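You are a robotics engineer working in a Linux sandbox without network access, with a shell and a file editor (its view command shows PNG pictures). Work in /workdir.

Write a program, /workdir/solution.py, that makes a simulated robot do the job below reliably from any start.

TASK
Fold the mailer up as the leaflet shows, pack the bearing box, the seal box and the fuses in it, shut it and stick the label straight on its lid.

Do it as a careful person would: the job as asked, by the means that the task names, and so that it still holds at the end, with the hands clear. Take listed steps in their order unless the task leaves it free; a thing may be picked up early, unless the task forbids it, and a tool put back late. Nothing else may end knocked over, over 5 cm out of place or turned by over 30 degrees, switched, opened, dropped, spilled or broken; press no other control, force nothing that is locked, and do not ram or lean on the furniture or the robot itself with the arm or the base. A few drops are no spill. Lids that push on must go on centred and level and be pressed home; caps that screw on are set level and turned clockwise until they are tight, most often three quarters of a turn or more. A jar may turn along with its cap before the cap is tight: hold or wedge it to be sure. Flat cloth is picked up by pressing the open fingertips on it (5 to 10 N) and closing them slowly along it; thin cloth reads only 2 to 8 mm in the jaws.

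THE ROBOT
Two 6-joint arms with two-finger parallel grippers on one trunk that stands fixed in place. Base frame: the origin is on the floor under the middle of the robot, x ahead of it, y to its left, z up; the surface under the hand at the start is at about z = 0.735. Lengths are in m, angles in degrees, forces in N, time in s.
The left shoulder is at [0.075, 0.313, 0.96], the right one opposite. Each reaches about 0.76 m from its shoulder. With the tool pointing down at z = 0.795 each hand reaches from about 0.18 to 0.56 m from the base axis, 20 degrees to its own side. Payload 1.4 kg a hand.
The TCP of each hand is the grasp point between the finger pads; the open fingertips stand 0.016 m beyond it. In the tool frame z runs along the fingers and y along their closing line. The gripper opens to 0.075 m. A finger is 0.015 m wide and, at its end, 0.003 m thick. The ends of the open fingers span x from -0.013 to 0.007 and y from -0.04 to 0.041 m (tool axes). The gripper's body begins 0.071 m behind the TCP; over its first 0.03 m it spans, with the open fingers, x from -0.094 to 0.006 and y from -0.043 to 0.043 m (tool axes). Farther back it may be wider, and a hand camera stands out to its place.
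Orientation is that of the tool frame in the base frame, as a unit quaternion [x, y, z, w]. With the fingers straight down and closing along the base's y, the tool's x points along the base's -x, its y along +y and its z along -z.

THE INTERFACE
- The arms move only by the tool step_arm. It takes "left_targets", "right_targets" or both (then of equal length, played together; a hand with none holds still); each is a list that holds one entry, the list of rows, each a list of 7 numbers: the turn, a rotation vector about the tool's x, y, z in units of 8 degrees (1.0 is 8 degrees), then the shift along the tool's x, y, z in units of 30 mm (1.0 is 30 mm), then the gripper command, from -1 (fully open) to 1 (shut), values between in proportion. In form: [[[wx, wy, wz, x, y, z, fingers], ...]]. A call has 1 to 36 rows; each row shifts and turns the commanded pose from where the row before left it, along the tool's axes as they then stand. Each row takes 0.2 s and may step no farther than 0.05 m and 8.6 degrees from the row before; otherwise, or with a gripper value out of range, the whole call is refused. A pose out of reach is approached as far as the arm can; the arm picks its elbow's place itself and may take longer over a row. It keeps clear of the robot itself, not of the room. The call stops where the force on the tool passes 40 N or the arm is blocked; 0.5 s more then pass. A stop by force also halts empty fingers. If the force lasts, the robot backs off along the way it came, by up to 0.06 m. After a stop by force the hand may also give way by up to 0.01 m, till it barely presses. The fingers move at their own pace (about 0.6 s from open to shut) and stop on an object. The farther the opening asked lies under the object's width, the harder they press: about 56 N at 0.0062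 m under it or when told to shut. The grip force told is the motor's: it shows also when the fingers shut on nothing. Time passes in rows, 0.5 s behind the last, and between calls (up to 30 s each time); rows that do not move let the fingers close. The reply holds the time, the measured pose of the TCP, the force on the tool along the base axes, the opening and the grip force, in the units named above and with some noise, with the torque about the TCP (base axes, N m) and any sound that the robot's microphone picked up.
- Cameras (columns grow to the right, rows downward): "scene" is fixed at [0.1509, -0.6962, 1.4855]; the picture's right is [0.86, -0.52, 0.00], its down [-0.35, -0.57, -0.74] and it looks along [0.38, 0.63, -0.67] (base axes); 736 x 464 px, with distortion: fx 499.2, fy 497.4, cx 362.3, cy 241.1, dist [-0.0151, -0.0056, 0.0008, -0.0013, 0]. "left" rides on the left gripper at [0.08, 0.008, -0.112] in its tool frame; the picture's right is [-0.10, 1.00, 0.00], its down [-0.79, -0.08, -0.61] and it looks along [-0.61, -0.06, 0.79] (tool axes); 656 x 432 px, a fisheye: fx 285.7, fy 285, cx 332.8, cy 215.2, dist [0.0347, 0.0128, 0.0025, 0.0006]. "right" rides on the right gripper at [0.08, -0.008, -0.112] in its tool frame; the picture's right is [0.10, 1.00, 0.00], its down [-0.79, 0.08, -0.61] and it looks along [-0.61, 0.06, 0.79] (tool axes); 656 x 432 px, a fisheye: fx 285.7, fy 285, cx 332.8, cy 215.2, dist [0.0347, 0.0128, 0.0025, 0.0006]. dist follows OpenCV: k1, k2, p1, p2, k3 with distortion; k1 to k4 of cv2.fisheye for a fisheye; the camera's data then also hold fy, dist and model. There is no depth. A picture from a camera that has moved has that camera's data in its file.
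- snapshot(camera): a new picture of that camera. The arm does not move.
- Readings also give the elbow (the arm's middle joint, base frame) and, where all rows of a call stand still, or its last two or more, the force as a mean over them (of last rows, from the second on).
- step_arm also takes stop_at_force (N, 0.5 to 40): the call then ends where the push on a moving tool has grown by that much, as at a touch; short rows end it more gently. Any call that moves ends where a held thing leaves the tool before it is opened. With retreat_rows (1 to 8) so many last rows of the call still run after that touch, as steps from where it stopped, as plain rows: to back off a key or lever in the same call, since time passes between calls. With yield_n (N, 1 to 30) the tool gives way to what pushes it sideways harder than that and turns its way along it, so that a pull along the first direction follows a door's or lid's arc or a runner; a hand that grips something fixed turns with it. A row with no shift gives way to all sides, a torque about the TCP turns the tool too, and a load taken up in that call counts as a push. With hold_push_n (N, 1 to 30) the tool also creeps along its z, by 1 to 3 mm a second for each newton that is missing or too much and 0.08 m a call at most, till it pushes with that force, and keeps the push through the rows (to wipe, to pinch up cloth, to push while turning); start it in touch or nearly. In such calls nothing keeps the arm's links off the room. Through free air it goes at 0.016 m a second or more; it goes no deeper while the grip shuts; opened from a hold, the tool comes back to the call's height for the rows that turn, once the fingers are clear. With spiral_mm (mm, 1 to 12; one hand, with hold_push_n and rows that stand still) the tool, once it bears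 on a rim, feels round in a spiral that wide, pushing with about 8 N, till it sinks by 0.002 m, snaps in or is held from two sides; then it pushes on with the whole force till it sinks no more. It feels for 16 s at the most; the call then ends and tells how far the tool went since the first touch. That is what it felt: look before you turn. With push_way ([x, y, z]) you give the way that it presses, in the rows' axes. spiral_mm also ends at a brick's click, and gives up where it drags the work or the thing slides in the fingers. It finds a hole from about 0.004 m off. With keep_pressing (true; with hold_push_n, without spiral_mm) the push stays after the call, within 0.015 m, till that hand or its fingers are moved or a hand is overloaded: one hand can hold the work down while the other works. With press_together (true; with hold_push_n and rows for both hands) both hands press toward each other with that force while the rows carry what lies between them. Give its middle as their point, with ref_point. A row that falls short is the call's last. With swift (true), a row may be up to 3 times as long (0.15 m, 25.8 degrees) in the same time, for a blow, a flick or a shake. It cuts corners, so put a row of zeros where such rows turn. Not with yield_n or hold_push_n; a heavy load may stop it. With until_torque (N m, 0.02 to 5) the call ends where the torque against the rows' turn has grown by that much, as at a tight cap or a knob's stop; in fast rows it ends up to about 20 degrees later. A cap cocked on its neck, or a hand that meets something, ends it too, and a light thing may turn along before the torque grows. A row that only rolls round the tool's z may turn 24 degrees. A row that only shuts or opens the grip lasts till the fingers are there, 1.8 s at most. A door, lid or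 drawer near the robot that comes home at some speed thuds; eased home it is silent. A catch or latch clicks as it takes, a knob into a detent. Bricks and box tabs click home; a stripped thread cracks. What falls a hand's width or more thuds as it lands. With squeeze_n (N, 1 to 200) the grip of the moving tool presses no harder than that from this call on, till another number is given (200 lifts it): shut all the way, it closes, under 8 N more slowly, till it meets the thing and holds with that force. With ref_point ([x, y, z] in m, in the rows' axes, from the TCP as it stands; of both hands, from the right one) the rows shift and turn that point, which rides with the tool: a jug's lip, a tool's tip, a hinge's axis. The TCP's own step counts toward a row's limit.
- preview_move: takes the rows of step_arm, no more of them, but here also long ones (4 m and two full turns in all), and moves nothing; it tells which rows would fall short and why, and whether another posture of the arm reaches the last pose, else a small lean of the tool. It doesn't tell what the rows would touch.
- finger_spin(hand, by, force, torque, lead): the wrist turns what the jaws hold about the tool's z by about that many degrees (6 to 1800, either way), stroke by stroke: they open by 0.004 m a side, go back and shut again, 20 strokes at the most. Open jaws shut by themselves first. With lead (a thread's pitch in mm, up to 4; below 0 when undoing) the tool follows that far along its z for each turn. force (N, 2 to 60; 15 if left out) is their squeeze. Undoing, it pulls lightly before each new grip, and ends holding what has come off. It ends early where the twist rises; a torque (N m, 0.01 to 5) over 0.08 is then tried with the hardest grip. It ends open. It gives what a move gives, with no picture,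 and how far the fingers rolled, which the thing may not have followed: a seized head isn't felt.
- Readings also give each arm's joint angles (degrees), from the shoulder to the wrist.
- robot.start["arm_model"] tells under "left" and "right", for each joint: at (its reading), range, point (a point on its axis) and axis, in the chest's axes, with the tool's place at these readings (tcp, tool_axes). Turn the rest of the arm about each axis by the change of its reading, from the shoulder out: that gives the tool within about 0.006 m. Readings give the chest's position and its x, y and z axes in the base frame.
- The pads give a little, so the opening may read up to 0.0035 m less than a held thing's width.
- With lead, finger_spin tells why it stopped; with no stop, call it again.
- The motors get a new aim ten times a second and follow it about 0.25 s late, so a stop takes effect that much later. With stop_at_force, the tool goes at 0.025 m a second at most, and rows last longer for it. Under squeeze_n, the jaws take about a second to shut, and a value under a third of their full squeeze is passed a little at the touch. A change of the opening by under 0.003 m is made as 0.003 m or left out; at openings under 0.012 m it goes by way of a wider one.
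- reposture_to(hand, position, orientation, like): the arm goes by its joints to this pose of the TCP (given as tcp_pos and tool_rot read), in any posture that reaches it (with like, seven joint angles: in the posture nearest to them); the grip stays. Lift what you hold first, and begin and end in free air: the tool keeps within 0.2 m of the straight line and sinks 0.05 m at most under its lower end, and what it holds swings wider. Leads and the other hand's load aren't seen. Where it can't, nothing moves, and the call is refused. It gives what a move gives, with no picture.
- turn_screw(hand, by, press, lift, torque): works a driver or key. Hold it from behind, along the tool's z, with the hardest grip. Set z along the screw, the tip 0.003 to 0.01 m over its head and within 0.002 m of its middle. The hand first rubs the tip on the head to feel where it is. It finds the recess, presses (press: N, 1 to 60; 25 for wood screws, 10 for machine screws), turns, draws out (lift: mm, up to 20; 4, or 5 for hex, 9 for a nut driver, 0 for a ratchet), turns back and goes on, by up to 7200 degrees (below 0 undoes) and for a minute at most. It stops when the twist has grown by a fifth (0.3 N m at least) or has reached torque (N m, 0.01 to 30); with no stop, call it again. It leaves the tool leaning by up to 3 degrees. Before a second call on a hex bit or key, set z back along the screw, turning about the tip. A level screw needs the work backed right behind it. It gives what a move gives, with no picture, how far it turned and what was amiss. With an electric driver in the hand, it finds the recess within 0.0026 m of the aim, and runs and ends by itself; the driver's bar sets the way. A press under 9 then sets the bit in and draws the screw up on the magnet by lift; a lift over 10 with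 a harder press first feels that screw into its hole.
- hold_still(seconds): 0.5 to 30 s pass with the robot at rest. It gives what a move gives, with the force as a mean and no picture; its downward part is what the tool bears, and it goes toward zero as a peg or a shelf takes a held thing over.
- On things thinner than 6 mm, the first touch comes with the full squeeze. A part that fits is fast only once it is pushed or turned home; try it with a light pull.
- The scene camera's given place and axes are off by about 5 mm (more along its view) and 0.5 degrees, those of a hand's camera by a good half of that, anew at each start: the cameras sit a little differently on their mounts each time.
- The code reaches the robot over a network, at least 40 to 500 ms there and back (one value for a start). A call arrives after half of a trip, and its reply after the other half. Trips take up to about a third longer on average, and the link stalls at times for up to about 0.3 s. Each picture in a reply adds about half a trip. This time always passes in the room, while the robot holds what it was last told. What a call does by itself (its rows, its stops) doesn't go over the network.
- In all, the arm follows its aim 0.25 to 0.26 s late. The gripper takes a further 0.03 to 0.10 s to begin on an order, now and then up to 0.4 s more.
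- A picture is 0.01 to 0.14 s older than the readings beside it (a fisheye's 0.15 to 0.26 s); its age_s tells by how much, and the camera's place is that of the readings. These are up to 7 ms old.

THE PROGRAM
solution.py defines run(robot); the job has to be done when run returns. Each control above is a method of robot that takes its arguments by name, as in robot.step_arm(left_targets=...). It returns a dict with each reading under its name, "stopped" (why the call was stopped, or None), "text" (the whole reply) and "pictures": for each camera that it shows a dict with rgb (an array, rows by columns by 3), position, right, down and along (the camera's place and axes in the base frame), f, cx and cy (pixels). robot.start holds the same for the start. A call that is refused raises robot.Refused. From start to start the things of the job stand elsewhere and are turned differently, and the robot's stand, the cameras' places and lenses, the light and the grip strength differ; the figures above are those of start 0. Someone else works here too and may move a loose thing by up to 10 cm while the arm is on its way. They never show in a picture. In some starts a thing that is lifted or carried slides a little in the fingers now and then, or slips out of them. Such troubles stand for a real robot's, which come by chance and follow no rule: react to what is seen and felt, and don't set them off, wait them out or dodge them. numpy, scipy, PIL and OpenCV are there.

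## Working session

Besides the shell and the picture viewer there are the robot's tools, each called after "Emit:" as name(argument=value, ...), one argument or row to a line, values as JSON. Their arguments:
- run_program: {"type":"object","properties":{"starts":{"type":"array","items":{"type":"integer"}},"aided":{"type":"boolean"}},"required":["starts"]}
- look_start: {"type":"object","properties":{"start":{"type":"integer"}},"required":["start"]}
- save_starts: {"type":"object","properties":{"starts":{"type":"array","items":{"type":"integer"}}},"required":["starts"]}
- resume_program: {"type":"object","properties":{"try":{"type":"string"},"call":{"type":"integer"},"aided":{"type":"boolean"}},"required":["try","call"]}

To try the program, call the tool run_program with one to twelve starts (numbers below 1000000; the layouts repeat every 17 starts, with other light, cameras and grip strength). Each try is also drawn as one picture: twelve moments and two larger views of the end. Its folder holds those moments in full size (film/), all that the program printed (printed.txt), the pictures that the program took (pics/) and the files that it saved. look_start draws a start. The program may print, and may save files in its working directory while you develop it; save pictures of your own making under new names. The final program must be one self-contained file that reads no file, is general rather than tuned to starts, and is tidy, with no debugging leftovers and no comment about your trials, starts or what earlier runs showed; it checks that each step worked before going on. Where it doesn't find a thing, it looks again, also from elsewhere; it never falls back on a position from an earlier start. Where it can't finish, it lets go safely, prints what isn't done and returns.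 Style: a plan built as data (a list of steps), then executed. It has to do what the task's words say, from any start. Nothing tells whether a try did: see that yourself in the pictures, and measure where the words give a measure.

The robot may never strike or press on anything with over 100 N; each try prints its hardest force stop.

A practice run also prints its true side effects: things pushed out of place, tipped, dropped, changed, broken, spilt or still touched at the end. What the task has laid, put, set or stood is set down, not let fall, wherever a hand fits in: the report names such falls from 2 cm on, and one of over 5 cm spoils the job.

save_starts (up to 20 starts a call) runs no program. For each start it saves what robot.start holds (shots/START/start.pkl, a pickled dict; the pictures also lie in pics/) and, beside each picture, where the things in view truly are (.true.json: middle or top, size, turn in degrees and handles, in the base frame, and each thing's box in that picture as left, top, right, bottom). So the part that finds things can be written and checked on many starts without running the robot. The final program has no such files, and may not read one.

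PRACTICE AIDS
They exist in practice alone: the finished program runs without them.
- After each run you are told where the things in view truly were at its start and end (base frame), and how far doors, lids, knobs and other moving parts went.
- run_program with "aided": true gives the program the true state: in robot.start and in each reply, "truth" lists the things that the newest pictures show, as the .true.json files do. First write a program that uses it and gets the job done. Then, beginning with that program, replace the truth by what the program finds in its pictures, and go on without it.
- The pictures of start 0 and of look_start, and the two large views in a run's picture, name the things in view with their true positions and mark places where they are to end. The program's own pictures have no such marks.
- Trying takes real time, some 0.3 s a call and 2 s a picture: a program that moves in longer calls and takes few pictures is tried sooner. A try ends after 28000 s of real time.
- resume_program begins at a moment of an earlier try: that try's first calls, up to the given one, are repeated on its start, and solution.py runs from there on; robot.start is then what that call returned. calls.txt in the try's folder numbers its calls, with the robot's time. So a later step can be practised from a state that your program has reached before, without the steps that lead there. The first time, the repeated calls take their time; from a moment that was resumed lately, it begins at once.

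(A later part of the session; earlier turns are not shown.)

```bash
cd /workdir && cat src/a_geom.py src/b_arm.py src/c_mailer.py
```

```text
import re
from collections import namedtuple
from contextlib import suppress
from dataclasses import dataclass, field, replace
from functools import cached_property, lru_cache, partial
from itertools import product

import cv2
import numpy as np
from scipy.ndimage import gaussian_filter1d
from scipy.optimize import least_squares
from scipy.spatial.distance import cdist
from scipy.spatial.transform import Rotation

HANDS = ("left", "right")
SIDE = {"left": 1, "right": -1}
OTHER = {"left": "right", "right": "left"}


# ---------------------------------------------------------------- geometry

def unit(v):
    v = np.asarray(v, float)
    return v / np.linalg.norm(v, axis=-1, keepdims=True)


def rot(vector):
    return cv2.Rodrigues(np.asarray(vector, float))[0]


def rotvec(R):
    return Rotation.from_matrix(R).as_rotvec() if R[0, 0] + R[1, 1] + R[2, 2] < 0 else _small_rotvec(R)


def _small_rotvec(R):
    v = 0.5 * np.array([R[2, 1] - R[1, 2], R[0, 2] - R[2, 0], R[1, 0] - R[0, 1]])
    s = np.sqrt(v @ v)
    return v if s < 1e-9 else v * np.arctan2(s, 0.5 * (R[0, 0] + R[1, 1] + R[2, 2] - 1)) / s


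def rot_x(degrees):
    return rot([np.radians(degrees), 0, 0])


def rot_y(degrees):
    return rot([0, np.radians(degrees), 0])


def rot_z(degrees):
    return rot([0, 0, np.radians(degrees)])


def sind(degrees):
    return np.sin(np.radians(degrees))


def cosd(degrees):
    return np.cos(np.radians(degrees))


def pose(R=np.eye(3), p=(0, 0, 0)):
    T = np.eye(4)
    T[:3, :3], T[:3, 3] = R, p
    return T


def shift(x, y, z):
    return pose(p=(x, y, z))


def nudge(six):
    """A pose from a rotation vector and a shift."""
    return pose(rot(six[:3]), six[3:])


def six_of(T):
    return np.concatenate([rotvec(T[:3, :3]), T[:3, 3]])


def inverse(T):
    return pose(T[:3, :3].T, -T[:3, :3].T @ T[:3, 3])


def heading(T):
    return np.degrees(np.arctan2(T[1, 0], T[0, 0]))


def carry(T, points):
    return np.asarray(points, float) @ T[:3, :3].T + T[:3, 3]


def between(A, B, t):
    return pose(A[:3, :3] @ rot(t * rotvec(A[:3, :3].T @ B[:3, :3])), A[:3, 3] + t * (B[:3, 3] - A[:3, 3]))


def apart(A, B):
    """Distance and angle in degrees between two poses."""
    return np.linalg.norm(A[:3, 3] - B[:3, 3]), np.degrees(np.linalg.norm(rotvec(A[:3, :3].T @ B[:3, :3])))


def axes(z, x):
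    """The orientation with this z axis and its x axis nearest to the given one."""
    z = unit(z)
    x = unit(x - z * np.dot(x, z))
    return np.column_stack([x, np.cross(z, x), z])


def spread_out(points, count):
    """The indices of the first point and of others that lie as far apart as can be."""
    distances, chosen = cdist(points, points), [0]
    while len(chosen) < count and distances[chosen].min(0).max() > 0:
        chosen.append(distances[chosen].min(0).argmax())
    return chosen


UP = np.array([0, 0, 1.0])
DOWN = np.diag([-1.0, 1.0, -1.0])


# ---------------------------------------------------------------- the arms

JOINTS = [0, 1, 3, 4, 5, 6]
TIP = shift(0, 0, 16)
FULL_OPENING = 75.0
NO_BALLS = np.zeros((0, 4))
LINK_MASSES = np.array([1.4, 1.0, 0.47, 0.4, 0.75])
JOINT_FLEX = np.radians([0, 0.04, 0.0, 0.29, 0.26, 0])
JOINT_PLAY = np.radians([0, 0, 0, 0.09, 0.07, 0])
JOINT_BACKLASH = np.radians([0.13, 0.02, 0, 0.01, 0.02, 0.02])
JOINT_LAG = np.radians([0.14, 0.35, 0.2, 0.32, 0.27, 0.22])
JOINT_STIFFNESS = 1000 * np.array([80, 80, 80, 10.5, 10, 10])
LOAD_FLEX = np.radians([0.035, 0.035, 0.035, 0.28, 0.28, 0.28]) / 1000
STRAIGHT_ELBOW = np.radians(18)
READY_POSTURE = np.radians([25, 35, 80, 55, 90, 0])
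# The errors of an arm: joint offsets, then turn and shift of its camera, then of its base.
ERROR_MEAN = np.r_[np.zeros(12), np.radians([0, -0.9, 0]), 0, 0, 0]
ERROR_SPREAD = np.r_[np.radians([0.6, 0.5, 0.5, 4, 3, 4]), [0.005] * 3, [2.2] * 3,
                     np.radians([0.3, 0.4, 0.1]), 14, 8, 6]


def cross(a, b):
    return a[..., [1, 2, 0]] * b[..., [2, 0, 1]] - a[..., [2, 0, 1]] * b[..., [1, 2, 0]]


class Arm:
    """Kinematics of one arm, as its motors read it and as it truly stands."""

    def __init__(self, start, name):
        model = start["arm_model"][name]
        chest = pose(np.array(start["chest axes"]).T, 1000 * np.array(start["chest position"]))
        self.name = name
        self.at = np.radians(model["at"])[JOINTS]
        self.limits = np.radians(model["range"])[JOINTS]
        self.limits[2, 0] = max(self.limits[2, 0], STRAIGHT_ELBOW)
        self.points = carry(chest, 1000 * np.array(model["point"])[JOINTS])
        self.axes = unit(np.array(model["axis"])[JOINTS] @ chest[:3, :3].T)
        tool = chest @ pose(np.array(model["tool_axes"]).T, 1000 * np.array(model["tcp"]))
        self.tool = pose(Rotation.from_matrix(tool[:3, :3]).as_matrix(), tool[:3, 3]) @ TIP
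        self.errors = ERROR_MEAN.copy()
        self.load = NO_BALLS

    def chain(self, q):
        """The fingertip pose, the joint axes and points on them at these joint angles."""
        R, t = np.eye(3), np.zeros(3)
        joint_axes, points = np.empty((6, 3)), np.empty((6, 3))
        for i in range(6):
            joint_axes[i], points[i] = R @ self.axes[i], R @ self.points[i] + t
            R = R @ rot(self.axes[i] * (q[i] - self.at[i]))
            t = points[i] - R @ self.points[i]
        return pose(R, t) @ self.tool, joint_axes, points

    def sag(self, q):
        T, joint_axes, p = self.chain(q)
        centres = np.array([(p[1] + p[2]) / 2, (p[2] + p[3]) / 2, (p[3] + p[4]) / 2, p[5], carry(T, [-44, 0, -101])])
        moments = np.array([LINK_MASSES[max(j - 1, 0):] @ (centres[max(j - 1, 0):] - p[j]) for j in range(6)])
        torque = 0.00981 * (joint_axes[:, 1] * moments[:, 0] - joint_axes[:, 0] * moments[:, 1])
        return JOINT_FLEX * torque + JOINT_PLAY * np.tanh(torque / 0.05)

    def base(self, errors):
        foot = pose(p=self.points[0])
        return foot @ nudge(errors[12:]) @ inverse(foot)

    def true_pose(self, q):
        return self.base(self.errors) @ self.chain(q + self.errors[:6] + self.sag(q))[0]

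    def leeway(self, q):
        """Degrees left to the nearest joint stop."""
        return np.degrees(np.minimum(q - self.limits[:, 0], self.limits[:, 1] - q).min())

    def _solve(self, T, q, low, high, rounds):
        for _ in range(rounds):
            F, joint_axes, points = self.chain(q)
            miss = np.concatenate([T[:3, 3] - F[:3, 3], 200 * rotvec(T[:3, :3] @ F[:3, :3].T)])
            if miss @ miss < 1e-4:
                break
            J = np.hstack([cross(joint_axes, F[:3, 3] - points), 200 * joint_axes]).T
            step = np.linalg.solve(J.T @ J + 30 * np.eye(6), J.T @ miss)
            q = np.clip(q + step * min(1, 0.4 / np.abs(step).max()), low, high)
        return q, np.sqrt(miss @ miss)

    def read_angles(self, T, q):
        """The joint angles at which the motors read this fingertip pose."""
        return self._solve(T, q, -np.pi, np.pi, 8)[0]

    def angles_for(self, T, q, margin=2.5, rounds=25):
        """Joint readings near q that truly put the fingertips at T, and by how much they miss."""
        goal = inverse(self.base(self.errors)) @ T
        low, high = self.limits[:, 0] + np.radians(margin), self.limits[:, 1] - np.radians(margin)
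        for _ in range(2):
            extra = self.errors[:6] + self.sag(q)
            q, miss = self._solve(goal, q + extra, low + extra, high + extra, rounds)
            q = q - extra
        return q, miss


# ---------------------------------------------------------------- the mailer
# Its frame lies on the table under the middle of the base: u runs to the lid, v to the left.

CARD = 3.0
Panel = namedtuple("Panel", "parent hinge outward corners")


def both_sides(half):
    return half + [(u, -v) for u, v in reversed(half)]


def cut_blank():
    panels = {
        "base": Panel(None, (0, 0), (1, 0), both_sides([(56.5, 93.3), (-56.5, 93.3)])),
        "front wall": Panel("base", (-56.5, 0), (-1, 0), both_sides([(-56.5, 89.85), (-114.7, 89.85)])),
        "back wall": Panel("base", (56.5, 0), (1, 0), both_sides([(114.4, 89.85), (56.5, 89.85)])),
        "lid": Panel("back wall", (114.4, 0), (1, 0), both_sides([(224.2, 82.1), (114.4, 82.1)])),
        "tuck flap": Panel("lid", (224.2, 0), (1, 0), both_sides(
            [(277.5, 56), (274.5, 67), (266.5, 74.7), (255.5, 77.6), (224.2, 77.6)])),
    }
    ear = [(113, 89.85), (111.5, 116.7), (98.2, 142.6), (64, 142.6), (60, 139), (60, 89.85)]
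    wing = [(218.4, 82.1), (203.2, 131.6), (164.5, 131.6), (141.3, 117.2), (129.2, 106.3), (121.1, 95.3), (117, 82.1)]
    for side, sign in SIDE.items():
        for name, parent, corners in (
                ("front ear", "front wall", [(-u, v) for u, v in reversed(ear)]),
                ("back ear", "back wall", ear),
                ("lid wing", "lid", wing),
                ("outer wall", "base", [(58, 93.3), (58, 151.35), (-58, 151.35), (-58, 93.3)]),
                ("wall top", side + " outer wall", [(54.5, 151.35), (54.5, 158.1), (-54.5, 158.1), (-54.5, 151.35)]),
                ("inner wall", side + " wall top", [(54.3, 158.1), (51, 215.2), (-51, 215.2), (-54.3, 158.1)])):
            mirrored = [(u, sign * v) for u, v in corners][::sign]
            panels[f"{side} {name}"] = Panel(parent, (0, mirrored[0][1]), (0, sign), mirrored)
    return panels


PANELS = cut_blank()
CREASES = [name for name in PANELS if name != "base"]
FOLD_DOUBTS = [0.3 if "wall top" in name else 4 for name in CREASES]


def crease_line(name):
    """A point of a crease and the axis round which it folds up, in the flat blank."""
    panel = PANELS[name]
    return np.array([*panel.hinge, CARD / 2]), np.array([panel.outward[1], -panel.outward[0], 0.0])


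def hangs_on(name, crease):
    return name is not None and (name == crease or hangs_on(PANELS[name].parent, crease))


HANGS_ON = np.array([[hangs_on(name, crease) for crease in CREASES] for name in PANELS])


@dataclass(eq=False)
class Thing:
    """Something that can slide and turn on its support. The doubts tell how well its turn and its place are known."""
    frame: np.ndarray
    doubts: np.ndarray = field(default_factory=lambda: np.array([20.0, 50, 50]), kw_only=True)

    def placed(self, frame):
        return replace(self, frame=frame)

    def changed(self, by):
        return self.placed(self.frame @ pose(rot_z(by[0]), [by[1], by[2], 0]))

    def edge_motion(self, edges):
        turning = np.radians(cross(edges.points - self.frame[:3, 3], edges.normals) @ self.frame[:3, 2])
        return np.column_stack([turning, edges.normals @ self.frame[:3, :2]])

    def is_straight(self, points):
        return True


@dataclass(eq=False)
class Mailer(Thing):
    """Where the mailer stands and how far each crease is folded, in degrees."""
    folds: dict = field(default_factory=lambda: dict.fromkeys(CREASES, 0.0))
    doubts: np.ndarray = field(default_factory=lambda: np.r_[20.0, 50, 50, FOLD_DOUBTS], kw_only=True)
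    bloom = 0.15

    def folded(self, folds):
        return replace(self, folds={**self.folds, **folds})

    def doubting(self, creases, degrees):
        return replace(self, doubts=np.r_[self.doubts[:3], np.where(np.isin(CREASES, list(creases)), degrees, self.doubts[3:])])

    @cached_property
    def panels(self):
        """For each panel, the pose that takes its points from the flat blank to the room."""
        poses = {"base": self.frame}
        for name in CREASES:
            point, axis = crease_line(name)
            R = rot(axis * np.radians(self.folds[name]))
            poses[name] = poses[PANELS[name].parent] @ pose(R, point - R @ point)
        return poses

    def solids(self):
        return {name: Solid(T, PANELS[name].corners, CARD) for name, T in self.panels.items()}

    def changed(self, by):
        return super().changed(by).folded({name: self.folds[name] + more for name, more in zip(CREASES, by[3:])})

    def edge_motion(self, edges):
        folding = [cross(edges.points - carry(self.panels[name], point), edges.normals) @ self.panels[name][:3, :3] @ axis
                   for name, (point, axis) in zip(CREASES, map(crease_line, CREASES))]
        return np.hstack([super().edge_motion(edges), np.radians(folding).T * HANGS_ON[edges.owners]])

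    def is_straight(self, points):
        """The lock tabs and the thumb notch break the edges that they lie on."""
        u, v = points[:, 0], np.abs(points[:, 1])
        return ~((v > 215) & (np.abs(np.abs(u) - 30) < 13) | (u < -114) & (v < 12))

    def paint(self, picture):
        return brown(picture)
```

```bash
cd /workdir && cat src/d_room.py src/e_motion.py src/f_bench.py
```

```text
# ---------------------------------------------------------------- keeping clear of things

Solid = namedtuple("Solid", "pose corners height")


def block(T, length, width, height):
    """A box that stands on the origin of T."""
    return Solid(T, both_sides([(length / 2, width / 2), (-length / 2, width / 2)]), height)


def finger_balls():
    balls = []
    for back, flare, radius in ((2, 5, 1.5), (8, 11, 2.2), (15, 18, 3), (23, 26, 4), (32, 36, 5.3),
                                (42, 50, 7), (53, 80, 9), (66, 104, 11)):
        for x in np.linspace(6 - radius, radius - flare, int(np.ceil((6 + flare) / (5 + 1.5 * radius)))):
            balls.append((x, radius, -back, radius))
    return np.array(balls)


FINGER_BALLS = finger_balls()
PALM_BALLS = np.array(
    [(x, y, -89, 11) for x in np.linspace(-88, -4, 5) for y in np.linspace(-34, 34, 4)]
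    + [(-44, 0, -back, 31) for back in (118, 140, 165)]
    + [(x, 0, -131, 11) for x in (0, 20, 40, 60)] + [(85, 0, -133, 22), (-80, 0, -120, 17)])


def hand_balls(T, opening, *load):
    """Balls (centre, radius) that fill a hand whose fingertips are at T."""
    finger = FINGER_BALLS + [0, opening / 2, 0, 0]
    balls = np.vstack([finger, finger * [1, -1, 1, 1], PALM_BALLS, *load])
    return np.column_stack([carry(T, balls[:, :3]), balls[:, 3]])


def arm_balls(arm, q, opening, as_read=False):
    errors = 0 * arm.errors if as_read else arm.errors
    T, joint_axes, (_, shoulder, elbow, wrist, knuckle, _) = arm.chain(q + errors[:6])
    forearm = elbow + rot(joint_axes[2] * np.radians(-35)) @ unit(wrist - elbow) * 80
    links = np.array([(*(shoulder + t * (elbow - shoulder)), 48) for t in (0.25, 0.5, 0.75, 1)]
                     + [(*(forearm + t * (wrist - forearm)), 45) for t in (0, 0.25, 0.5, 0.75, 1)]
                     + [(*knuckle, 40), (*(knuckle + 37 * SIDE[arm.name] * joint_axes[4]), 39),
                        (*carry(T, [-44, 0, -195]), 36)])
    base = arm.base(errors)
    links[:, :3] = carry(base, links[:, :3])
    return np.vstack([hand_balls(base @ T, opening, arm.load), links])


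def ball_gap(a, b):
    return (cdist(a[:, :3], b[:, :3]) - a[:, 3:] - b[:, 3]).min()


class Obstacles:
    def __init__(self, solids):
        self.names = list(solids)
        self.planes = np.zeros((len(solids), 12, 4))
        for planes, (T, corners, height) in zip(self.planes, solids.values()):
            corners = np.array(corners, float)
            normals = unit((np.roll(corners, -1, 0) - corners)[:, ::-1] * [1, -1])
            sides = np.column_stack([normals, np.zeros(len(corners)), -(normals * corners).sum(1)])
            planes[:] = np.vstack([[0, 0, -1, 0], [0, 0, 1, -height], np.resize(sides, (10, 4))]) @ inverse(T)

    def gaps(self, balls, axis=1):
        """How far the balls stay from each solid, or with axis 0 each ball from the solids."""
        beyond = self.planes[..., :3] @ balls[:, :3].T + self.planes[..., 3:]
        over, beside = beyond[:, :2].max(1), beyond[:, 2:].max(1)
        distance = np.hypot(over.clip(0), beside.clip(0)) + np.maximum(over, beside).clip(None, 0)
        return (distance - balls[:, 3]).min(axis)

    def arm_gaps(self, arm, q, opening):
        return np.append(self.gaps(arm_balls(arm, q, opening)), body_gap(arm, q, opening))

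    def hits(self, eye, rays):
        """For each ray from the eye, the first solid that it meets and how far off that is."""
        toward = self.planes[..., :3] @ rays.T + 1e-9
        depths = -(self.planes @ np.append(eye, 1))[..., None] / toward
        enter, leave = np.where(toward < 0, depths, 0).max(1), np.where(toward > 0, depths, np.inf).min(1)
        enter[leave <= enter.clip(0)] = np.inf
        return enter.argmin(0), enter.min(0)


KEEP_OUT = Obstacles({"platform": block(shift(0, 0, 794), 320, 820, 64)})


def body_gap(arm, q, opening):
    """How far the arm stays from the robot's body by the robot's own reckoning, which cuts short any move that touches."""
    return KEEP_OUT.gaps(arm_balls(arm, q, opening, as_read=True))[0]


def find_route(arm, begin, end, opening, obstacles, other_arm):
    """Postures that lead from begin to end, clear of the obstacles and the other arm; None if there are none."""
    def gaps_at(q):
        balls = arm_balls(arm, q, opening)
        return balls[0, :3], np.r_[obstacles.gaps(balls), ball_gap(balls, other_arm) - 15, body_gap(arm, q, opening)]

    def clear(a, b):
        count = 2 + int(np.degrees(np.abs(b - a)) @ [8, 8, 7, 5, 4, 2] / 20)
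        for t in sorted(np.arange(1, count + 1) / count, key=lambda t: t * 7.3 % 1):
            tip, gaps = gaps_at(a + t * (b - a))
            if (gaps < np.min([np.minimum(g - 2 + 0.2 * np.linalg.norm(tip - p), margin) for p, g in ends], axis=0)).any():
                return False
        return True

    def shortened(route):
        skip = next((i for i in range(len(route) - 1, 1, -1) if clear(route[0], route[i])), 1)
        return route[1:] and [route[skip]] + shortened(route[skip:])

    ends, margin = [gaps_at(begin), gaps_at(end)], 22
    if clear(begin, end):
        return [end]
    chance, own, others = np.random.default_rng(0), [[end]], [[begin]]
    for turn, margin in enumerate(np.linspace(22, 8, 500)):
        own, others = others, own
        path, share, by = own[0], 0, [0, 0, 50 + 50 * (turn // 2)]
        if turn >= 6:
            path, share = own[int(len(own) * chance.random() ** 2)], chance.random() ** 3
            by = chance.uniform(0.3, 1) * chance.normal([-20, 70 * SIDE[arm.name], 80], [70, 100, 60])
        via = arm.angles_for(shift(*by) @ arm.true_pose(blend := path[-1] + share * (others[0][0] - path[-1])), blend, rounds=6)[0]
        if clear(path[-1], via):
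            own.append(path + [via])
            for other in sorted(others, key=lambda other: np.linalg.norm(other[-1] - via))[:4]:
                if clear(via, other[-1]):
                    route = own[-1] + other[::-1]
                    return shortened(route if route[0] is begin else route[::-1])
    return None


# ---------------------------------------------------------------- moving the hands

NO_FORCE = np.zeros(3)


class Trouble(Exception):
    """A step did not go as it should."""


class Aim(namedtuple("Aim", "pose opening force pad", defaults=(NO_FORCE, 0))):
    """Where a hand is to be and how it is to push. The pad that pushes lies on side -1 or 1 of the tool's y."""

    @property
    def point(self):
        return carry(self.pose, [0, self.pad * self.opening / 2, 0])

    def moved(self, by):
        return self._replace(pose=shift(*by) @ self.pose)

    def drawn_back(self, by):
        return self._replace(pose=self.pose @ shift(0, 0, -by))

    def opened(self, opening):
        return self._replace(opening=opening)

    def pushing(self, force):
        return self._replace(force=np.array(force, float))

    def toward(self, goal, t):
        return Aim(between(self.pose, goal.pose, t), *(a + t * (b - a) for a, b in zip(self[1:], goal[1:])))


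def aim_in(frame, R, point, opening, force=NO_FORCE, pad=0):
    return Aim(frame @ pose(R, point) @ shift(0, -pad * opening / 2, 0), opening, frame[:3, :3] @ force, pad)


class Hands:
    """Moves the fingertips to true places. The joints are soft, so a push is made by aiming beyond the place."""

    def __init__(self, robot):
        self.robot = robot
        self.reply = robot.start
        self.arms = {hand: Arm(robot.start, hand) for hand in HANDS}
        self.command, self.angles, self.led, self.aims = {}, {}, {}, {}
        self.heading = {hand: np.zeros(6) for hand in HANDS}
        for hand in HANDS:
            self.take_readings(hand)

    def read_pose(self, hand):
        R = Rotation.from_quat(self.reply[hand + "_tool_rot"]).as_matrix()
        return pose(R, 1000 * np.array(self.reply[hand + "_tcp_pos"])) @ TIP

    def read_angles(self, hand):
        return self.arms[hand].read_angles(self.read_pose(hand), np.radians(self.reply[hand + "_joint angles"])[JOINTS])

    def opening(self, hand):
        return 1000 * self.reply[hand + "_grip_width"]

    def take_readings(self, hand):
        self.command[hand], self.angles[hand] = self.read_pose(hand), self.read_angles(hand)
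        opening = self.aims[hand].opening if hand in self.aims else self.opening(hand)
        self.aims[hand] = Aim(self.arms[hand].true_pose(self.angles[hand]), opening)

    def torque(self, hand):
        q = self.read_angles(hand)
        return JOINT_STIFFNESS * (self.arms[hand].read_angles(self.command[hand], q) - q - JOINT_LAG * self.heading[hand])

    def link_angles(self, hand):
        return self.read_angles(hand) - self.give(hand, self.torque(hand))

    def state(self, hand):
        """Where the hand truly is and how it pushes."""
        q, aim, weight = self.link_angles(hand), self.aims[hand], 1 / (JOINT_STIFFNESS * JOINT_LAG)
        force = np.linalg.lstsq(self.levers(hand, q, aim) * weight[:, None], self.torque(hand) * weight, rcond=None)[0]
        return Aim(self.arms[hand].true_pose(q), self.opening(hand), force, aim.pad)

    def levers(self, hand, q, aim):
        T, joint_axes, points = self.arms[hand].chain(q)
        return cross(joint_axes, aim._replace(pose=T).point - points)

    def give(self, hand, torque):
        """How far the links stay behind their motors."""
        return LOAD_FLEX * torque + JOINT_BACKLASH * np.clip(self.heading[hand] + torque / 400, -1, 1)

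    def lead(self, hand, q, aim):
        """The pose to command for this aim. A push is eased where the arm would count as blocked or as meeting the body."""
        arm, torque = self.arms[hand], self.levers(hand, q, aim) @ aim.force
        for share in 0.96 ** np.arange(40):
            self.led[hand] = (q + JOINT_LAG * self.heading[hand] + share * torque / JOINT_STIFFNESS
                              + self.give(hand, share * torque))
            command = arm.chain(self.led[hand])[0]
            distance, angle = apart(command, arm.chain(q)[0])
            if not aim.force.any() or (distance < min(24 + 4.9 * share * np.linalg.norm(aim.force), 135) and angle < 24
                                       and body_gap(arm, self.led[hand], aim.opening) > 5):
                break
        return command

    def row(self, hand, q, aim):
        self.heading[hand] = np.clip(self.heading[hand] + (q - self.angles[hand]) / np.radians(0.1), -1, 1)
        command = self.lead(hand, q, aim)
        step = TIP @ inverse(self.command[hand]) @ command @ inverse(TIP)
        turn, slide = np.degrees(rotvec(step[:3, :3])), step[:3, 3]
        share = 1 / max(1, np.linalg.norm(turn) / 8.4, np.linalg.norm(slide) / 48)
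        self.command[hand] = self.command[hand] @ inverse(TIP) @ nudge(share * np.r_[np.radians(turn), slide]) @ TIP
        self.angles[hand], self.aims[hand] = q, aim
        return np.r_[share * turn / 8, share * slide / 30, np.clip(1 - 2 * aim.opening / FULL_OPENING, -1, 1)].tolist()

    def play(self, tracks, **options):
        """Runs lists of (joint angles, aim), one entry for each row. It goes on where card slips off the pads."""
        total, done = max(map(len, tracks.values())), 0
        while done < total:
            count, before = min(36, total - done), [dict(d) for d in (self.command, self.angles, self.aims)]
            rows = {hand + "_targets": [[self.row(hand, *track[min(done + i, len(track) - 1)]) for i in range(count)]]
                    for hand, track in tracks.items()}
            try:
                self.reply = self.robot.step_arm(**rows, **options)
            except self.robot.Refused as refusal:
                self.command, self.angles, self.aims = before
                raise Trouble(str(refusal)) from None
            stopped, kept = self.reply["stopped"], {hand: [(self.angles[hand], self.aims[hand])] for hand in HANDS}
            for hand in HANDS:
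                if stopped or hand + " hand out of reach" in self.reply["text"]:
                    self.take_readings(hand)
            if stopped and "left the tool" in stopped and not any(len(arm.load) for arm in self.arms.values()):
                row = re.search(r"row (\d+)", stopped)
                count = int(row[1]) if row else count
                total, tracks = max(total, done + count + 3), {**kept, **tracks}
            elif stopped or "out of reach" in self.reply["text"]:
                raise Trouble(stopped or "a place was out of reach")
            done += count

    def move(self, pace=10, squeeze=None, **ways):
        """Leads each hand straight through its aims, by about pace mm a row; two hands keep in step."""
        tracks = {hand: [(self.angles[hand], self.aims[hand])] for hand in ways}
        for leg in range(max(map(len, ways.values()))):
            ends = {hand: (tracks[hand][-1][1], way[min(leg, len(way) - 1)]) for hand, way in ways.items()}
            count = int(np.ceil(max(max(*np.divide(apart(a.pose, b.pose), (pace, min(pace, 6))), 0.5,
                                        np.linalg.norm(a.force - b.force) / 4, abs(a.opening - b.opening) / (1.5 * pace))
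                                    for a, b in ends.values())))
            for hand, (begin, end) in ends.items():
                for i in range(1, count + 1):
                    aim = begin.toward(end, i / count)
                    q, miss = self.arms[hand].angles_for(aim.pose, tracks[hand][-1][0])
                    if miss > 8:
                        raise Trouble(f"the {hand} hand cannot reach its aim")
                    tracks[hand].append((q, aim))
        self.play({hand: track[1:] for hand, track in tracks.items()}, **({"squeeze_n": squeeze} if squeeze else {}))

    def swing(self, **routes):
        """Leads each hand by its joints along a route: (list of joint angles, aim at its end)."""
        tracks = {}
        for hand, (postures, goal) in routes.items():
            arm, tracks[hand] = self.arms[hand], []
            for a, b in zip([self.angles[hand], *postures], postures):
                distance, angle = apart(arm.chain(a)[0], arm.chain(b)[0])
                count = int(np.ceil(max(distance / 36, angle / 7, np.degrees(np.abs(b - a).max()) / 7, 0.5)))
                shares = np.cumsum([0.5] + [1] * (count - 1) + [0.4, 0.1, 0])
                tracks[hand] += [(a + (b - a) * share / shares[-1], goal) for share in shares]
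        self.play(tracks)

    def wait(self, seconds):
        self.reply = self.robot.hold_still(seconds=seconds)


# ---------------------------------------------------------------- the bench

TABLE = 735.0
TABLE_MIDDLE = shift(400, -50, TABLE)
ROBOT_SOLIDS = {"table": block(shift(600, 0, TABLE - 50), 1200, 3000, 50),
                "platform": block(shift(0, 0, 800), 296, 820, 52),
                "column": block(shift(-60, 0, 850), 200, 260, 900)}
# Where things may be till they are found.
UNSEEN_SOLIDS = {"low things": block(shift(600, 0, TABLE), 1200, 3000, 85),
                 "tall things": block(shift(760, 0, TABLE), 400, 3000, 400)}


def tool(hand, yaw=0, out=0, back=0):
    """Fingers down and turned inward by yaw; the hand then leans out to its own side and back to the robot."""
    return rot_y(-back) @ rot_x(-SIDE[hand] * out) @ rot_z(-SIDE[hand] * yaw) @ DOWN


class Bench:
    """The hands and what is known of the things before them."""

    def __init__(self, robot):
        self.robot = robot
        self.hands = Hands(robot)
        self.scene_errors = np.zeros(6)
        self.chance = np.random.default_rng(0)
        self.mailer = Mailer(TABLE_MIDDLE)
        self.pieces = {}
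        self.unseen = dict(UNSEEN_SOLIDS)
        self.table_edge = self.label_lean = None
        self.pictures = []

    def solids(self, *but):
        solids = {**ROBOT_SOLIDS, **self.unseen}
        for thing in (self.mailer, *self.pieces.values()):
            solids.update(thing.solids())
        return {name: solid for name, solid in solids.items() if name not in but}

    def expect(self, folds):
        self.mailer = self.mailer.folded(folds)

    def balls(self, hand):
        return arm_balls(self.hands.arms[hand], self.hands.angles[hand], self.hands.aims[hand].opening)

    def posture(self, hand, T, margin=2.5):
        return self.hands.arms[hand].angles_for(T, READY_POSTURE * [-SIDE[hand], 1, 1, 1, 1, 1], margin)

    def ease(self, hand, aim, obstacles):
        """How freely a hand takes up an aim: the least of its gaps in mm and of the leeway of its joints in degrees."""
        arm, (q, miss) = self.hands.arms[hand], self.posture(hand, aim.pose)
        gaps = obstacles.arm_gaps(arm, q, aim.opening) + 7 * np.isin([*obstacles.names, "body"], ["table", "board", "base"])
        return min(gaps.min(), arm.leeway(q) - 2) - miss

    def go(self, hand, aim):
        """Takes a hand through free air to this aim."""
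        hands = self.hands
        if max(*apart(aim.pose, hands.aims[hand].pose), abs(aim.opening - hands.aims[hand].opening)) < 0.5:
            return
        end, miss = self.posture(hand, aim.pose)
        opening = max(aim.opening, hands.aims[hand].opening)
        route = miss < 8 and find_route(hands.arms[hand], hands.angles[hand], end, opening,
                                        Obstacles(self.solids()), self.balls(OTHER[hand]))
        if not route:
            raise Trouble(f"the {hand} hand finds no way to its aim")
        hands.swing(**{hand: (route, aim)})

    def lead(self, hand, *aims, pace=5, squeeze=None):
        self.hands.move(pace, squeeze, **{hand: list(aims)})

    def glance(self, *cameras):
        """Makes sure that the mailer is still in its place."""
        mailer = self.mailer
        fit = fit_thing(take_pictures(self, *cameras), replace(mailer, doubts=np.r_[1, 3, 3, mailer.doubts[3:] / 2]), 8)
        if fit.count < 0.55 * (fit.expected - 20):
            raise Trouble("the mailer has moved")
        self.mailer = replace(fit.thing, doubts=mailer.doubts)

    def aim(self, R, point, opening=0, force=NO_FORCE, pad=0):
        return aim_in(self.mailer.frame, R, point, opening, force, pad)
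```

```bash
cd /workdir && cat src/i_card.py | head -330
```

```text
# ---------------------------------------------------------------- handling card

def side_wall(side):
    """The folds of a side wall that is rolled over its ears and locked."""
    return {f"{side} {name}": angle for name, angle in
            (("front ear", 90), ("back ear", 90), ("outer wall", 90), ("wall top", 81), ("inner wall", 99))}


OPEN_BOX = Mailer(np.eye(4)).folded({"front wall": 90, "back wall": 90, **side_wall("left"), **side_wall("right")})


class Grip(namedtuple("Grip", "hand panel pose")):
    """Where a hand holds a panel."""

    def on(self, mailer):
        return Aim(mailer.panels[self.panel] @ self.pose, 0)


def grip_on(hand, panel, point, **lean):
    """The grip that has this place, mirrored to the hand's side, and this lean in the open box."""
    return Grip(hand, panel, inverse(OPEN_BOX.panels[panel]) @ pose(tool(hand, **lean), np.multiply(point, [1, SIDE[hand], 1])))


class Hinge:
    """Places round a crease, told by the angle of its panel, the radius and the distance behind the panel."""

    def __init__(self, bench, crease, along):
        point, self.axis = crease_line(crease)
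        self.bench, self.crease, self.point = bench, crease, point + along * np.abs(self.axis)
        self.outward = np.array([*PANELS[crease].outward, 0.0])

    def frame(self, angle):
        """Its x runs outward along the panel and its z the way that the panel folds."""
        R = rot(self.axis * np.radians(angle)) @ axes(UP, self.outward)
        return self.bench.mailer.panels[PANELS[self.crease].parent] @ pose(R, self.point)

    def aim(self, R, angle, radius, behind, opening=0, push=0, inward=0, pad=0):
        frame = self.frame(angle)
        return aim_in(frame, frame[:3, :3].T @ self.bench.mailer.frame[:3, :3] @ R, [radius, 0, -behind],
                      opening, [-inward, 0, push], pad)


def arc(begin, end, step=5.8):
    return np.linspace(begin, end, 2 + int(abs(end - begin) / step))[1:]


def tip_drop(R):
    """How far the lowest corner of a fingertip lies under its middle."""
    return max(-6 * R[2, 0], 9 * R[2, 0])


def hold_down(bench, hand, point, force, **lean):
    R = tool(hand, **lean)
    spot = bench.aim(R, point + tip_drop(R) * UP)
    bench.go(hand, spot.moved(20 * UP))
    bench.lead(hand, spot, spot.moved(-2 * UP), spot.moved(-3 * UP), spot.pushing(-force * UP), pace=4)


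def lift_off(bench, hand, by=40):
    aim = bench.hands.aims[hand].pushing(NO_FORCE)
    bench.lead(hand, aim, aim.moved(by * UP), pace=10)


def braced(bench, hand, way, pace=4, share=0.5):
    """Leads one hand while the other, which holds the mailer down, leans against its push."""
    holder = bench.hands.aims[OTHER[hand]]
    bench.hands.move(pace, **{hand: way, OTHER[hand]: [holder.pushing([*-share * aim.force[:2], holder.force[2]]) for aim in way]})


def close_on_card(bench, hand, *way):
    bench.lead(hand, *way, *[way[-1].opened(0)] * 3, squeeze=200)
    if not 1.2 < bench.hands.opening(hand) < 12:
        raise Trouble(f"the {hand} hand has missed the card")


def take_hold(bench, grip, opening=40, folds=None):
    """Grips a panel; the folds named are those that the jaws will straighten."""
    arrive(bench, grip.hand, grip.on(bench.mailer.folded(folds or {})).opened(opening).drawn_back(40).moved(12 * UP))
    bench.expect(folds or {})
    close_on_card(bench, grip.hand, grip.on(bench.mailer).opened(opening))


def bear_down(bench, hand, force):
    bench.lead(hand, bench.hands.aims[hand].pushing(-force * UP))


def let_go(bench, hand, opening=26):
    aim = bench.hands.aims[hand].pushing(NO_FORCE)
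    bench.lead(hand, aim, *[aim.opened(opening)] * 2, aim.opened(opening).drawn_back(35).moved(15 * UP))


def hold_front_wall(bench, hand, force):
    take_hold(bench, grip_on(hand, "front wall", [-56.5, 51, 39], yaw=90, out=45), 30)
    bear_down(bench, hand, force)


# ---------------------------------------------------------------- placing the mailer

PLACES = [pose(rot_z(turn), [x, y, TABLE])
          for x in range(300, 481, 10) for y in range(-245, 116, 15) for turn in (-45, -30, -20, -10, 0, 10, 20, 30, 45)]
PRESS_SPOTS = [(panel.replace("side", side), (u, sign * v, CARD / 2)) for side, sign in SIDE.items() for panel, u, v in (
    ("base", 0, 60), ("side outer wall", 0, 125), ("side inner wall", 0, 185), ("back wall", 85, 70),
    ("side back ear", 85, 115), ("front wall", -85, 70), ("side front ear", -85, 115), ("lid", 170, 60))]


class Rehearsal(Bench):
    """Stands in for the bench and its hands, and only notes where an action leads the hands round the mailer."""

    def __init__(self, bench, action):
        self.mailer, self.label_lean, self.hands = bench.mailer, bench.label_lean, self
        self.aims, self.noted = {}, {hand: [] for hand in HANDS}
        action(self)

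    def move(self, pace=None, squeeze=None, **ways):
        for hand, way in ways.items():
            self.aims[hand] = way[-1]
            self.noted[hand] += [aim._replace(pose=inverse(self.mailer.frame) @ aim.pose) for aim in way]

    def go(self, hand, aim):
        self.lead(hand, aim)

    def state(self, hand):
        return self.aims[hand]

    def opening(self, hand):
        return CARD

    def wait(self, seconds):
        pass

    def glance(self, *cameras):
        pass

    def swept_balls(self):
        balls = np.vstack([hand_balls(aim.pose, aim.opening) for aims in self.noted.values() for aim in aims])
        return balls[np.unique(balls // 12, axis=0, return_index=True)[1]]

    def key_aims(self):
        """A few aims of each hand that differ most."""
        marks = [[0, 0, 0], [-44, 0, -250], CAMERA_PLACE]
        return [(hand, aims[i]) for hand, aims in self.noted.items() if aims
                for i in spread_out([np.append(carry(aim.pose, marks), 10 * aim.force) for aim in aims], 10)]


def better_place(bench, action, wanted):
    """A place for the mailer where the hands have more room and reach for this action, or None if it stands well."""
    rehearsal, obstacles = Rehearsal(bench, action), Obstacles(bench.solids(*PANELS, "table"))
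    keys, hands = rehearsal.key_aims(), rehearsal.swept_balls()
    rims = np.vstack([carry(T, prism_edges(tuple(corners), CARD)[0][::7])
                      for T, corners, _ in bench.mailer.placed(np.eye(4)).solids().values()])
    balls = np.vstack([np.column_stack([rims, np.zeros(len(rims))]), hands])
    on_the_table = np.vstack([[-60, 0, 0], hands[hands[:, 2] < 12, :3]])

    def remoteness(frame):
        return np.linalg.norm([1.5 * (frame[0, 3] - wanted[0]), frame[1, 3] - wanted[1], 4 * heading(frame)])

    def cost(frame, bound=np.inf):
        gaps = np.append(obstacles.gaps(np.column_stack([carry(frame, balls[:, :3]), balls[:, 3]])), np.inf)
        brink, leeway = carry(frame, on_the_table)[:, 0].min() - bench.table_edge, np.inf

        def total():
            lack = (18 - np.array([*gaps, brink, 1.8 * leeway])).clip(0)
            return remoteness(frame) + 0.8 * lack @ lack

        for i, (hand, aim) in enumerate(keys):
            if total() >= bound:
                keys.insert(0, keys.pop(max(i - 1, 0)))
                break
            arm, (q, miss) = bench.hands.arms[hand], bench.posture(hand, frame @ aim.pose)
            pushing = q + bench.hands.levers(hand, q, aim) @ aim.force / JOINT_STIFFNESS
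            gaps = np.minimum(gaps, [*obstacles.gaps(arm_balls(arm, q, aim.opening)), body_gap(arm, pushing, aim.opening)])
            leeway = min(leeway, arm.leeway(q) - miss)
        return total()

    best, bound = None, cost(bench.mailer.frame) - 40
    for frame in sorted(PLACES, key=remoteness):
        if remoteness(frame) < bound and (value := cost(frame, bound)) < bound:
            best, bound = frame, value
    return best


def slide_mailer(bench, goal):
    """Presses on the blank or the shut lid with both hands and slides it to a place, or part of the way round to it."""
    begin, obstacles = bench.mailer.frame, Obstacles(bench.solids(*PANELS, "table"))
    goal = pose(between(begin, goal, 45 / max(apart(begin, goal)[1], 45))[:3, :3], goal[:3, 3])

    def at(hand, spot, share, press=0, pull=0):
        R = tool(hand, out=22, back=5)
        here, ahead = (carry(between(bench.mailer.frame, goal, t), spot) for t in (share, share + 0.1))
        return Aim(pose(R, here + tip_drop(R) * UP), 0, pull * (ahead - here) / (np.linalg.norm(ahead - here) + 0.3) - press * UP)

    def rating(hand, spot, share):
        aim, handy = at(hand, spot, share), [375, between(begin, goal, share)[1, 3] + SIDE[hand] * 135, TABLE]
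        return min(bench.ease(hand, aim, obstacles), aim.point[0] - bench.table_edge - 10, 20) - 0.1 * np.linalg.norm(aim.point - handy)

    panels, shut = bench.mailer.placed(np.eye(4)).panels, bench.mailer.folds["lid"] > 60
    spots = [(panel, carry(panels[panel], spot) + CARD / 2 * UP) for panel, spot in PRESS_SPOTS]
    flat = [spot for panel, spot in spots if (panel == "lid" if shut else spot[2] < 8)]
    ways = {hand: partial(at, hand, max(flat, key=lambda spot: min(rating(hand, spot, 0), rating(hand, spot, 1)))) for hand in HANDS}
    for hand, way in ways.items():
        arrive(bench, hand, way(0).moved(25 * UP))
    bench.hands.move(5, **{hand: [way(0), way(0).moved(-2 * UP), way(0, 6), *[way(share, 6, 2.4) for share in np.linspace(0, 1, 7)],
                                  way(1, 6), way(1), way(1).moved(30 * UP)] for hand, way in ways.items()})
    bench.mailer = bench.mailer.placed(goal)


def pull_mailer(bench, goal):
    """Takes the mailer by its front wall and slides it to a place."""
    grips = [grip_on(hand, "front wall", [-56.5, 40, 39], yaw=90, out=35) for hand in HANDS]
    obstacles = Obstacles(bench.solids(*PANELS))
    grip = max(grips, key=lambda grip: min(bench.ease(grip.hand, grip.on(bench.mailer.placed(frame)), obstacles)
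                                           for frame in (bench.mailer.frame, goal)))
    take_hold(bench, grip, 30)
    frames = [between(bench.mailer.frame, goal, share) for share in (0.25, 0.5, 0.75, 1, 1)]
    bench.lead(grip.hand, *[grip.on(bench.mailer.placed(frame)) for frame in frames], pace=8)
    bench.mailer = bench.mailer.placed(goal)
    let_go(bench, grip.hand)


def make_room(bench, action, wanted):
    for _ in range(5):
        goal = better_place(bench, action, wanted)
        if goal is None:
            return
        (pull_mailer if bench.mailer.folds["front wall"] > 60 > bench.mailer.folds["lid"] else slide_mailer)(bench, goal)
        inspect(bench)


# ---------------------------------------------------------------- folding

def pinch_up(bench, hand, crease, along, width, lean, press, squeeze):
    """Lifts a panel off the table: one fingertip stands in its crease, the other clamps its edge, and the hand tips over."""
    hinge, upright = Hinge(bench, crease, along), tool(hand, **lean)
    pad, wide = -np.sign(upright[:, 1] @ hinge.outward), min(width + 15, 72)
    span = width * cosd(bench.mailer.folds[crease])

    def at(angle, gap, opening, force, inward=2, up=0, share=1):
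        R, slant = rot(hinge.axis * np.radians(angle - 3.5)) @ upright, min(angle / 3, 18)
        aim = bench.aim(R, hinge.point - inward * hinge.outward + (CARD / 2 + tip_drop(R) + up) * UP, gap,
                        force * (hinge.outward * sind(slant) - UP * cosd(slant)), pad)
        return aim._replace(opening=opening, pad=share * pad * gap / opening)

    def clamped(angle, share):
        return at(angle, span + 2, span - 11, share * press)

    arrive(bench, hand, at(0, wide, wide, 0, 8, 35))
    bench.lead(hand, *[at(0, wide, wide, 0, 8, up) for up in (6, 3, 0, -3)], at(0, wide, wide, 10, 8, share=0.5), pace=6)
    bench.lead(hand, *[at(0, span + 8, span - 5, 10, 8, share=0.5)] * 3, pace=10, squeeze=4)
    bench.lead(hand, at(0, span + 8, span - 5, press, 8, share=0.7), pace=10)
    bench.lead(hand, *[at(0, span + 2, span - 11, press, share=0.7)] * 2, pace=10, squeeze=squeeze)
    bench.lead(hand, *[clamped(angle, np.interp(angle, [25, 60], [1, 0.6])) for angle in [*arc(0, 44), 44, 44]], pace=7)
    bench.lead(hand, clamped(33, 0.6), clamped(22, 0.3), *[at(22, span + 8, span + 8, 0, 3)] * 2, at(13, 70, 70, 0, 6, 45), pace=6)
    bench.expect({crease: 18})


def sweep_front_wall(bench):
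    """Puts a pad behind the lifted edge and folds the wall far over, since it springs back."""
    hand, hinge, width = "right", Hinge(bench, "front wall", -45), 58.2

    def at(angle, push, radius=width):
        R = tool(hand, 90, np.interp(angle, [30, 90], [15, 30]), np.interp(angle, [40, 100], [12, 0]))
        pad, depth = np.sign(R[:, 1] @ hinge.outward), np.interp(angle, [20, 50, 115, 150], [8, 17, 17, 9])
        slope = np.degrees(np.arctan2(pad * R[:, 1] @ hinge.outward, -pad * R[2, 1]))
        inward = (push + 1.5) * np.tan(np.radians(max(0, slope - angle - 30))) if push else 0
        aim = hinge.aim(R, angle, radius, CARD / 2, 40, push, inward, pad)
        return aim.moved(tip_drop(R) * UP - depth * hinge.frame(max(angle, slope))[:3, 0])

    hold_down(bench, "left", [12, 40, CARD], 20, out=25, back=-5)
    arrive(bench, hand, at(20, 0, width + 8).moved(25 * UP))
    angle, push = bench.mailer.folds["front wall"] + 3, 5
    bench.lead(hand, at(angle, 0, width + 8), at(angle, 0, width + 1))
    for goal in (35, 55, 75, 95, 120, 140, 155, 155):
        if goal >= angle:
            braced(bench, hand, [at(a, push) for a in (angle, *arc(angle, goal, 5))])
            angle, push = goal, np.clip(bench.hands.state(hand).force @ hinge.frame(goal)[:3, 2], 3, 14)
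    bench.hands.wait(3)
    braced(bench, hand, [at(140, 0.7 * push), at(120, 0.4 * push), at(100, 0), at(80, 0), at(70, 0).moved(40 * UP)], 8)
    bench.expect({"front wall": 78, "left front ear": -12, "right front ear": -12})
    lift_off(bench, "left")


def push_ear_round(bench, hand, back):
    """Pushes a back ear over with the shut fingers."""
    ear = hand + " back ear"
    hinge, begin, top, rest = Hinge(bench, ear, 83), bench.mailer.folds[ear], 156, 82

    def at(angle, share, radius=38):
        R = tool(hand, out=np.interp(angle, [30, 130], [35, 15]), back=back)
        aim = hinge.aim(R, angle, radius, CARD, push=1.7 * np.clip(share, 0, 1))
        return aim.moved(max(0, TABLE + CARD + tip_drop(R) - aim.pose[2, 3]) * UP)

    arrive(bench, hand, at(begin - 15, 0, 64).drawn_back(25))
    bench.lead(hand, at(begin - 15, 0, 64), at(begin - 15, 0), *[at(a, (a - begin) / 25) for a in (begin, *arc(begin, top, 11), top)])
    bench.lead(hand, *[at(a, (a - rest) / (top - rest)) for a in arc(top, rest - 22, 14)], at(rest - 22, 0).drawn_back(40), pace=7)
    bench.expect({ear: rest})


def fold_right_back_ear(bench):
    hold_down(bench, "left", [15, 70, CARD], 12, out=25)
    push_ear_round(bench, "right", 0)
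    lift_off(bench, "left")


def raise_back_wall(bench, top, lean, moment=0, press=3, ear=90):
    """Raises the back wall by its right ear and holds it. Gives the way by which to lower it again."""
    grip, begin = grip_on("right", "right back ear", [34, 89.85, 30], back=lean + 90 - top), bench.mailer.folds["back wall"]

    def at(angle, share, press=0):
        folds = {"back wall": angle, "right back ear": np.interp(angle, [0.6 * top, top], [90, ear])}
        aim = grip.on(bench.mailer.folded(folds))
        u, _, z = carry(inverse(bench.mailer.frame), aim.point) - crease_line("back wall")[0]
        return aim.pushing(bench.mailer.frame[:3, :3] @ [-z, 0, u] * share * moment / (u * u + z * z) - press * UP)

    take_hold(bench, grip, folds={"right back ear": 90})
    bench.lead("right", *[at(a, np.clip((a - begin) / 5, 0, 1), 2) for a in arc(begin, top, 3.9)], at(top, 1, press), pace=4)
    bench.expect({"back wall": top, "right back ear": ear})
    return [at(top, 1), at(0.75 * top - 2, 0.5), at(0.5 * top - 5, 0)]


def lower_back_wall(bench, way):
    bench.lead("right", *way)
    bench.expect({"back wall": 0.45 * bench.mailer.folds["back wall"], "right back ear": 84})
    let_go(bench, "right")


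def fold_left_back_ear(bench):
    hold_down(bench, "left", [5, 65, CARD], 16, out=25, back=10)
    way = raise_back_wall(bench, 58, 52, moment=115, press=4)
```

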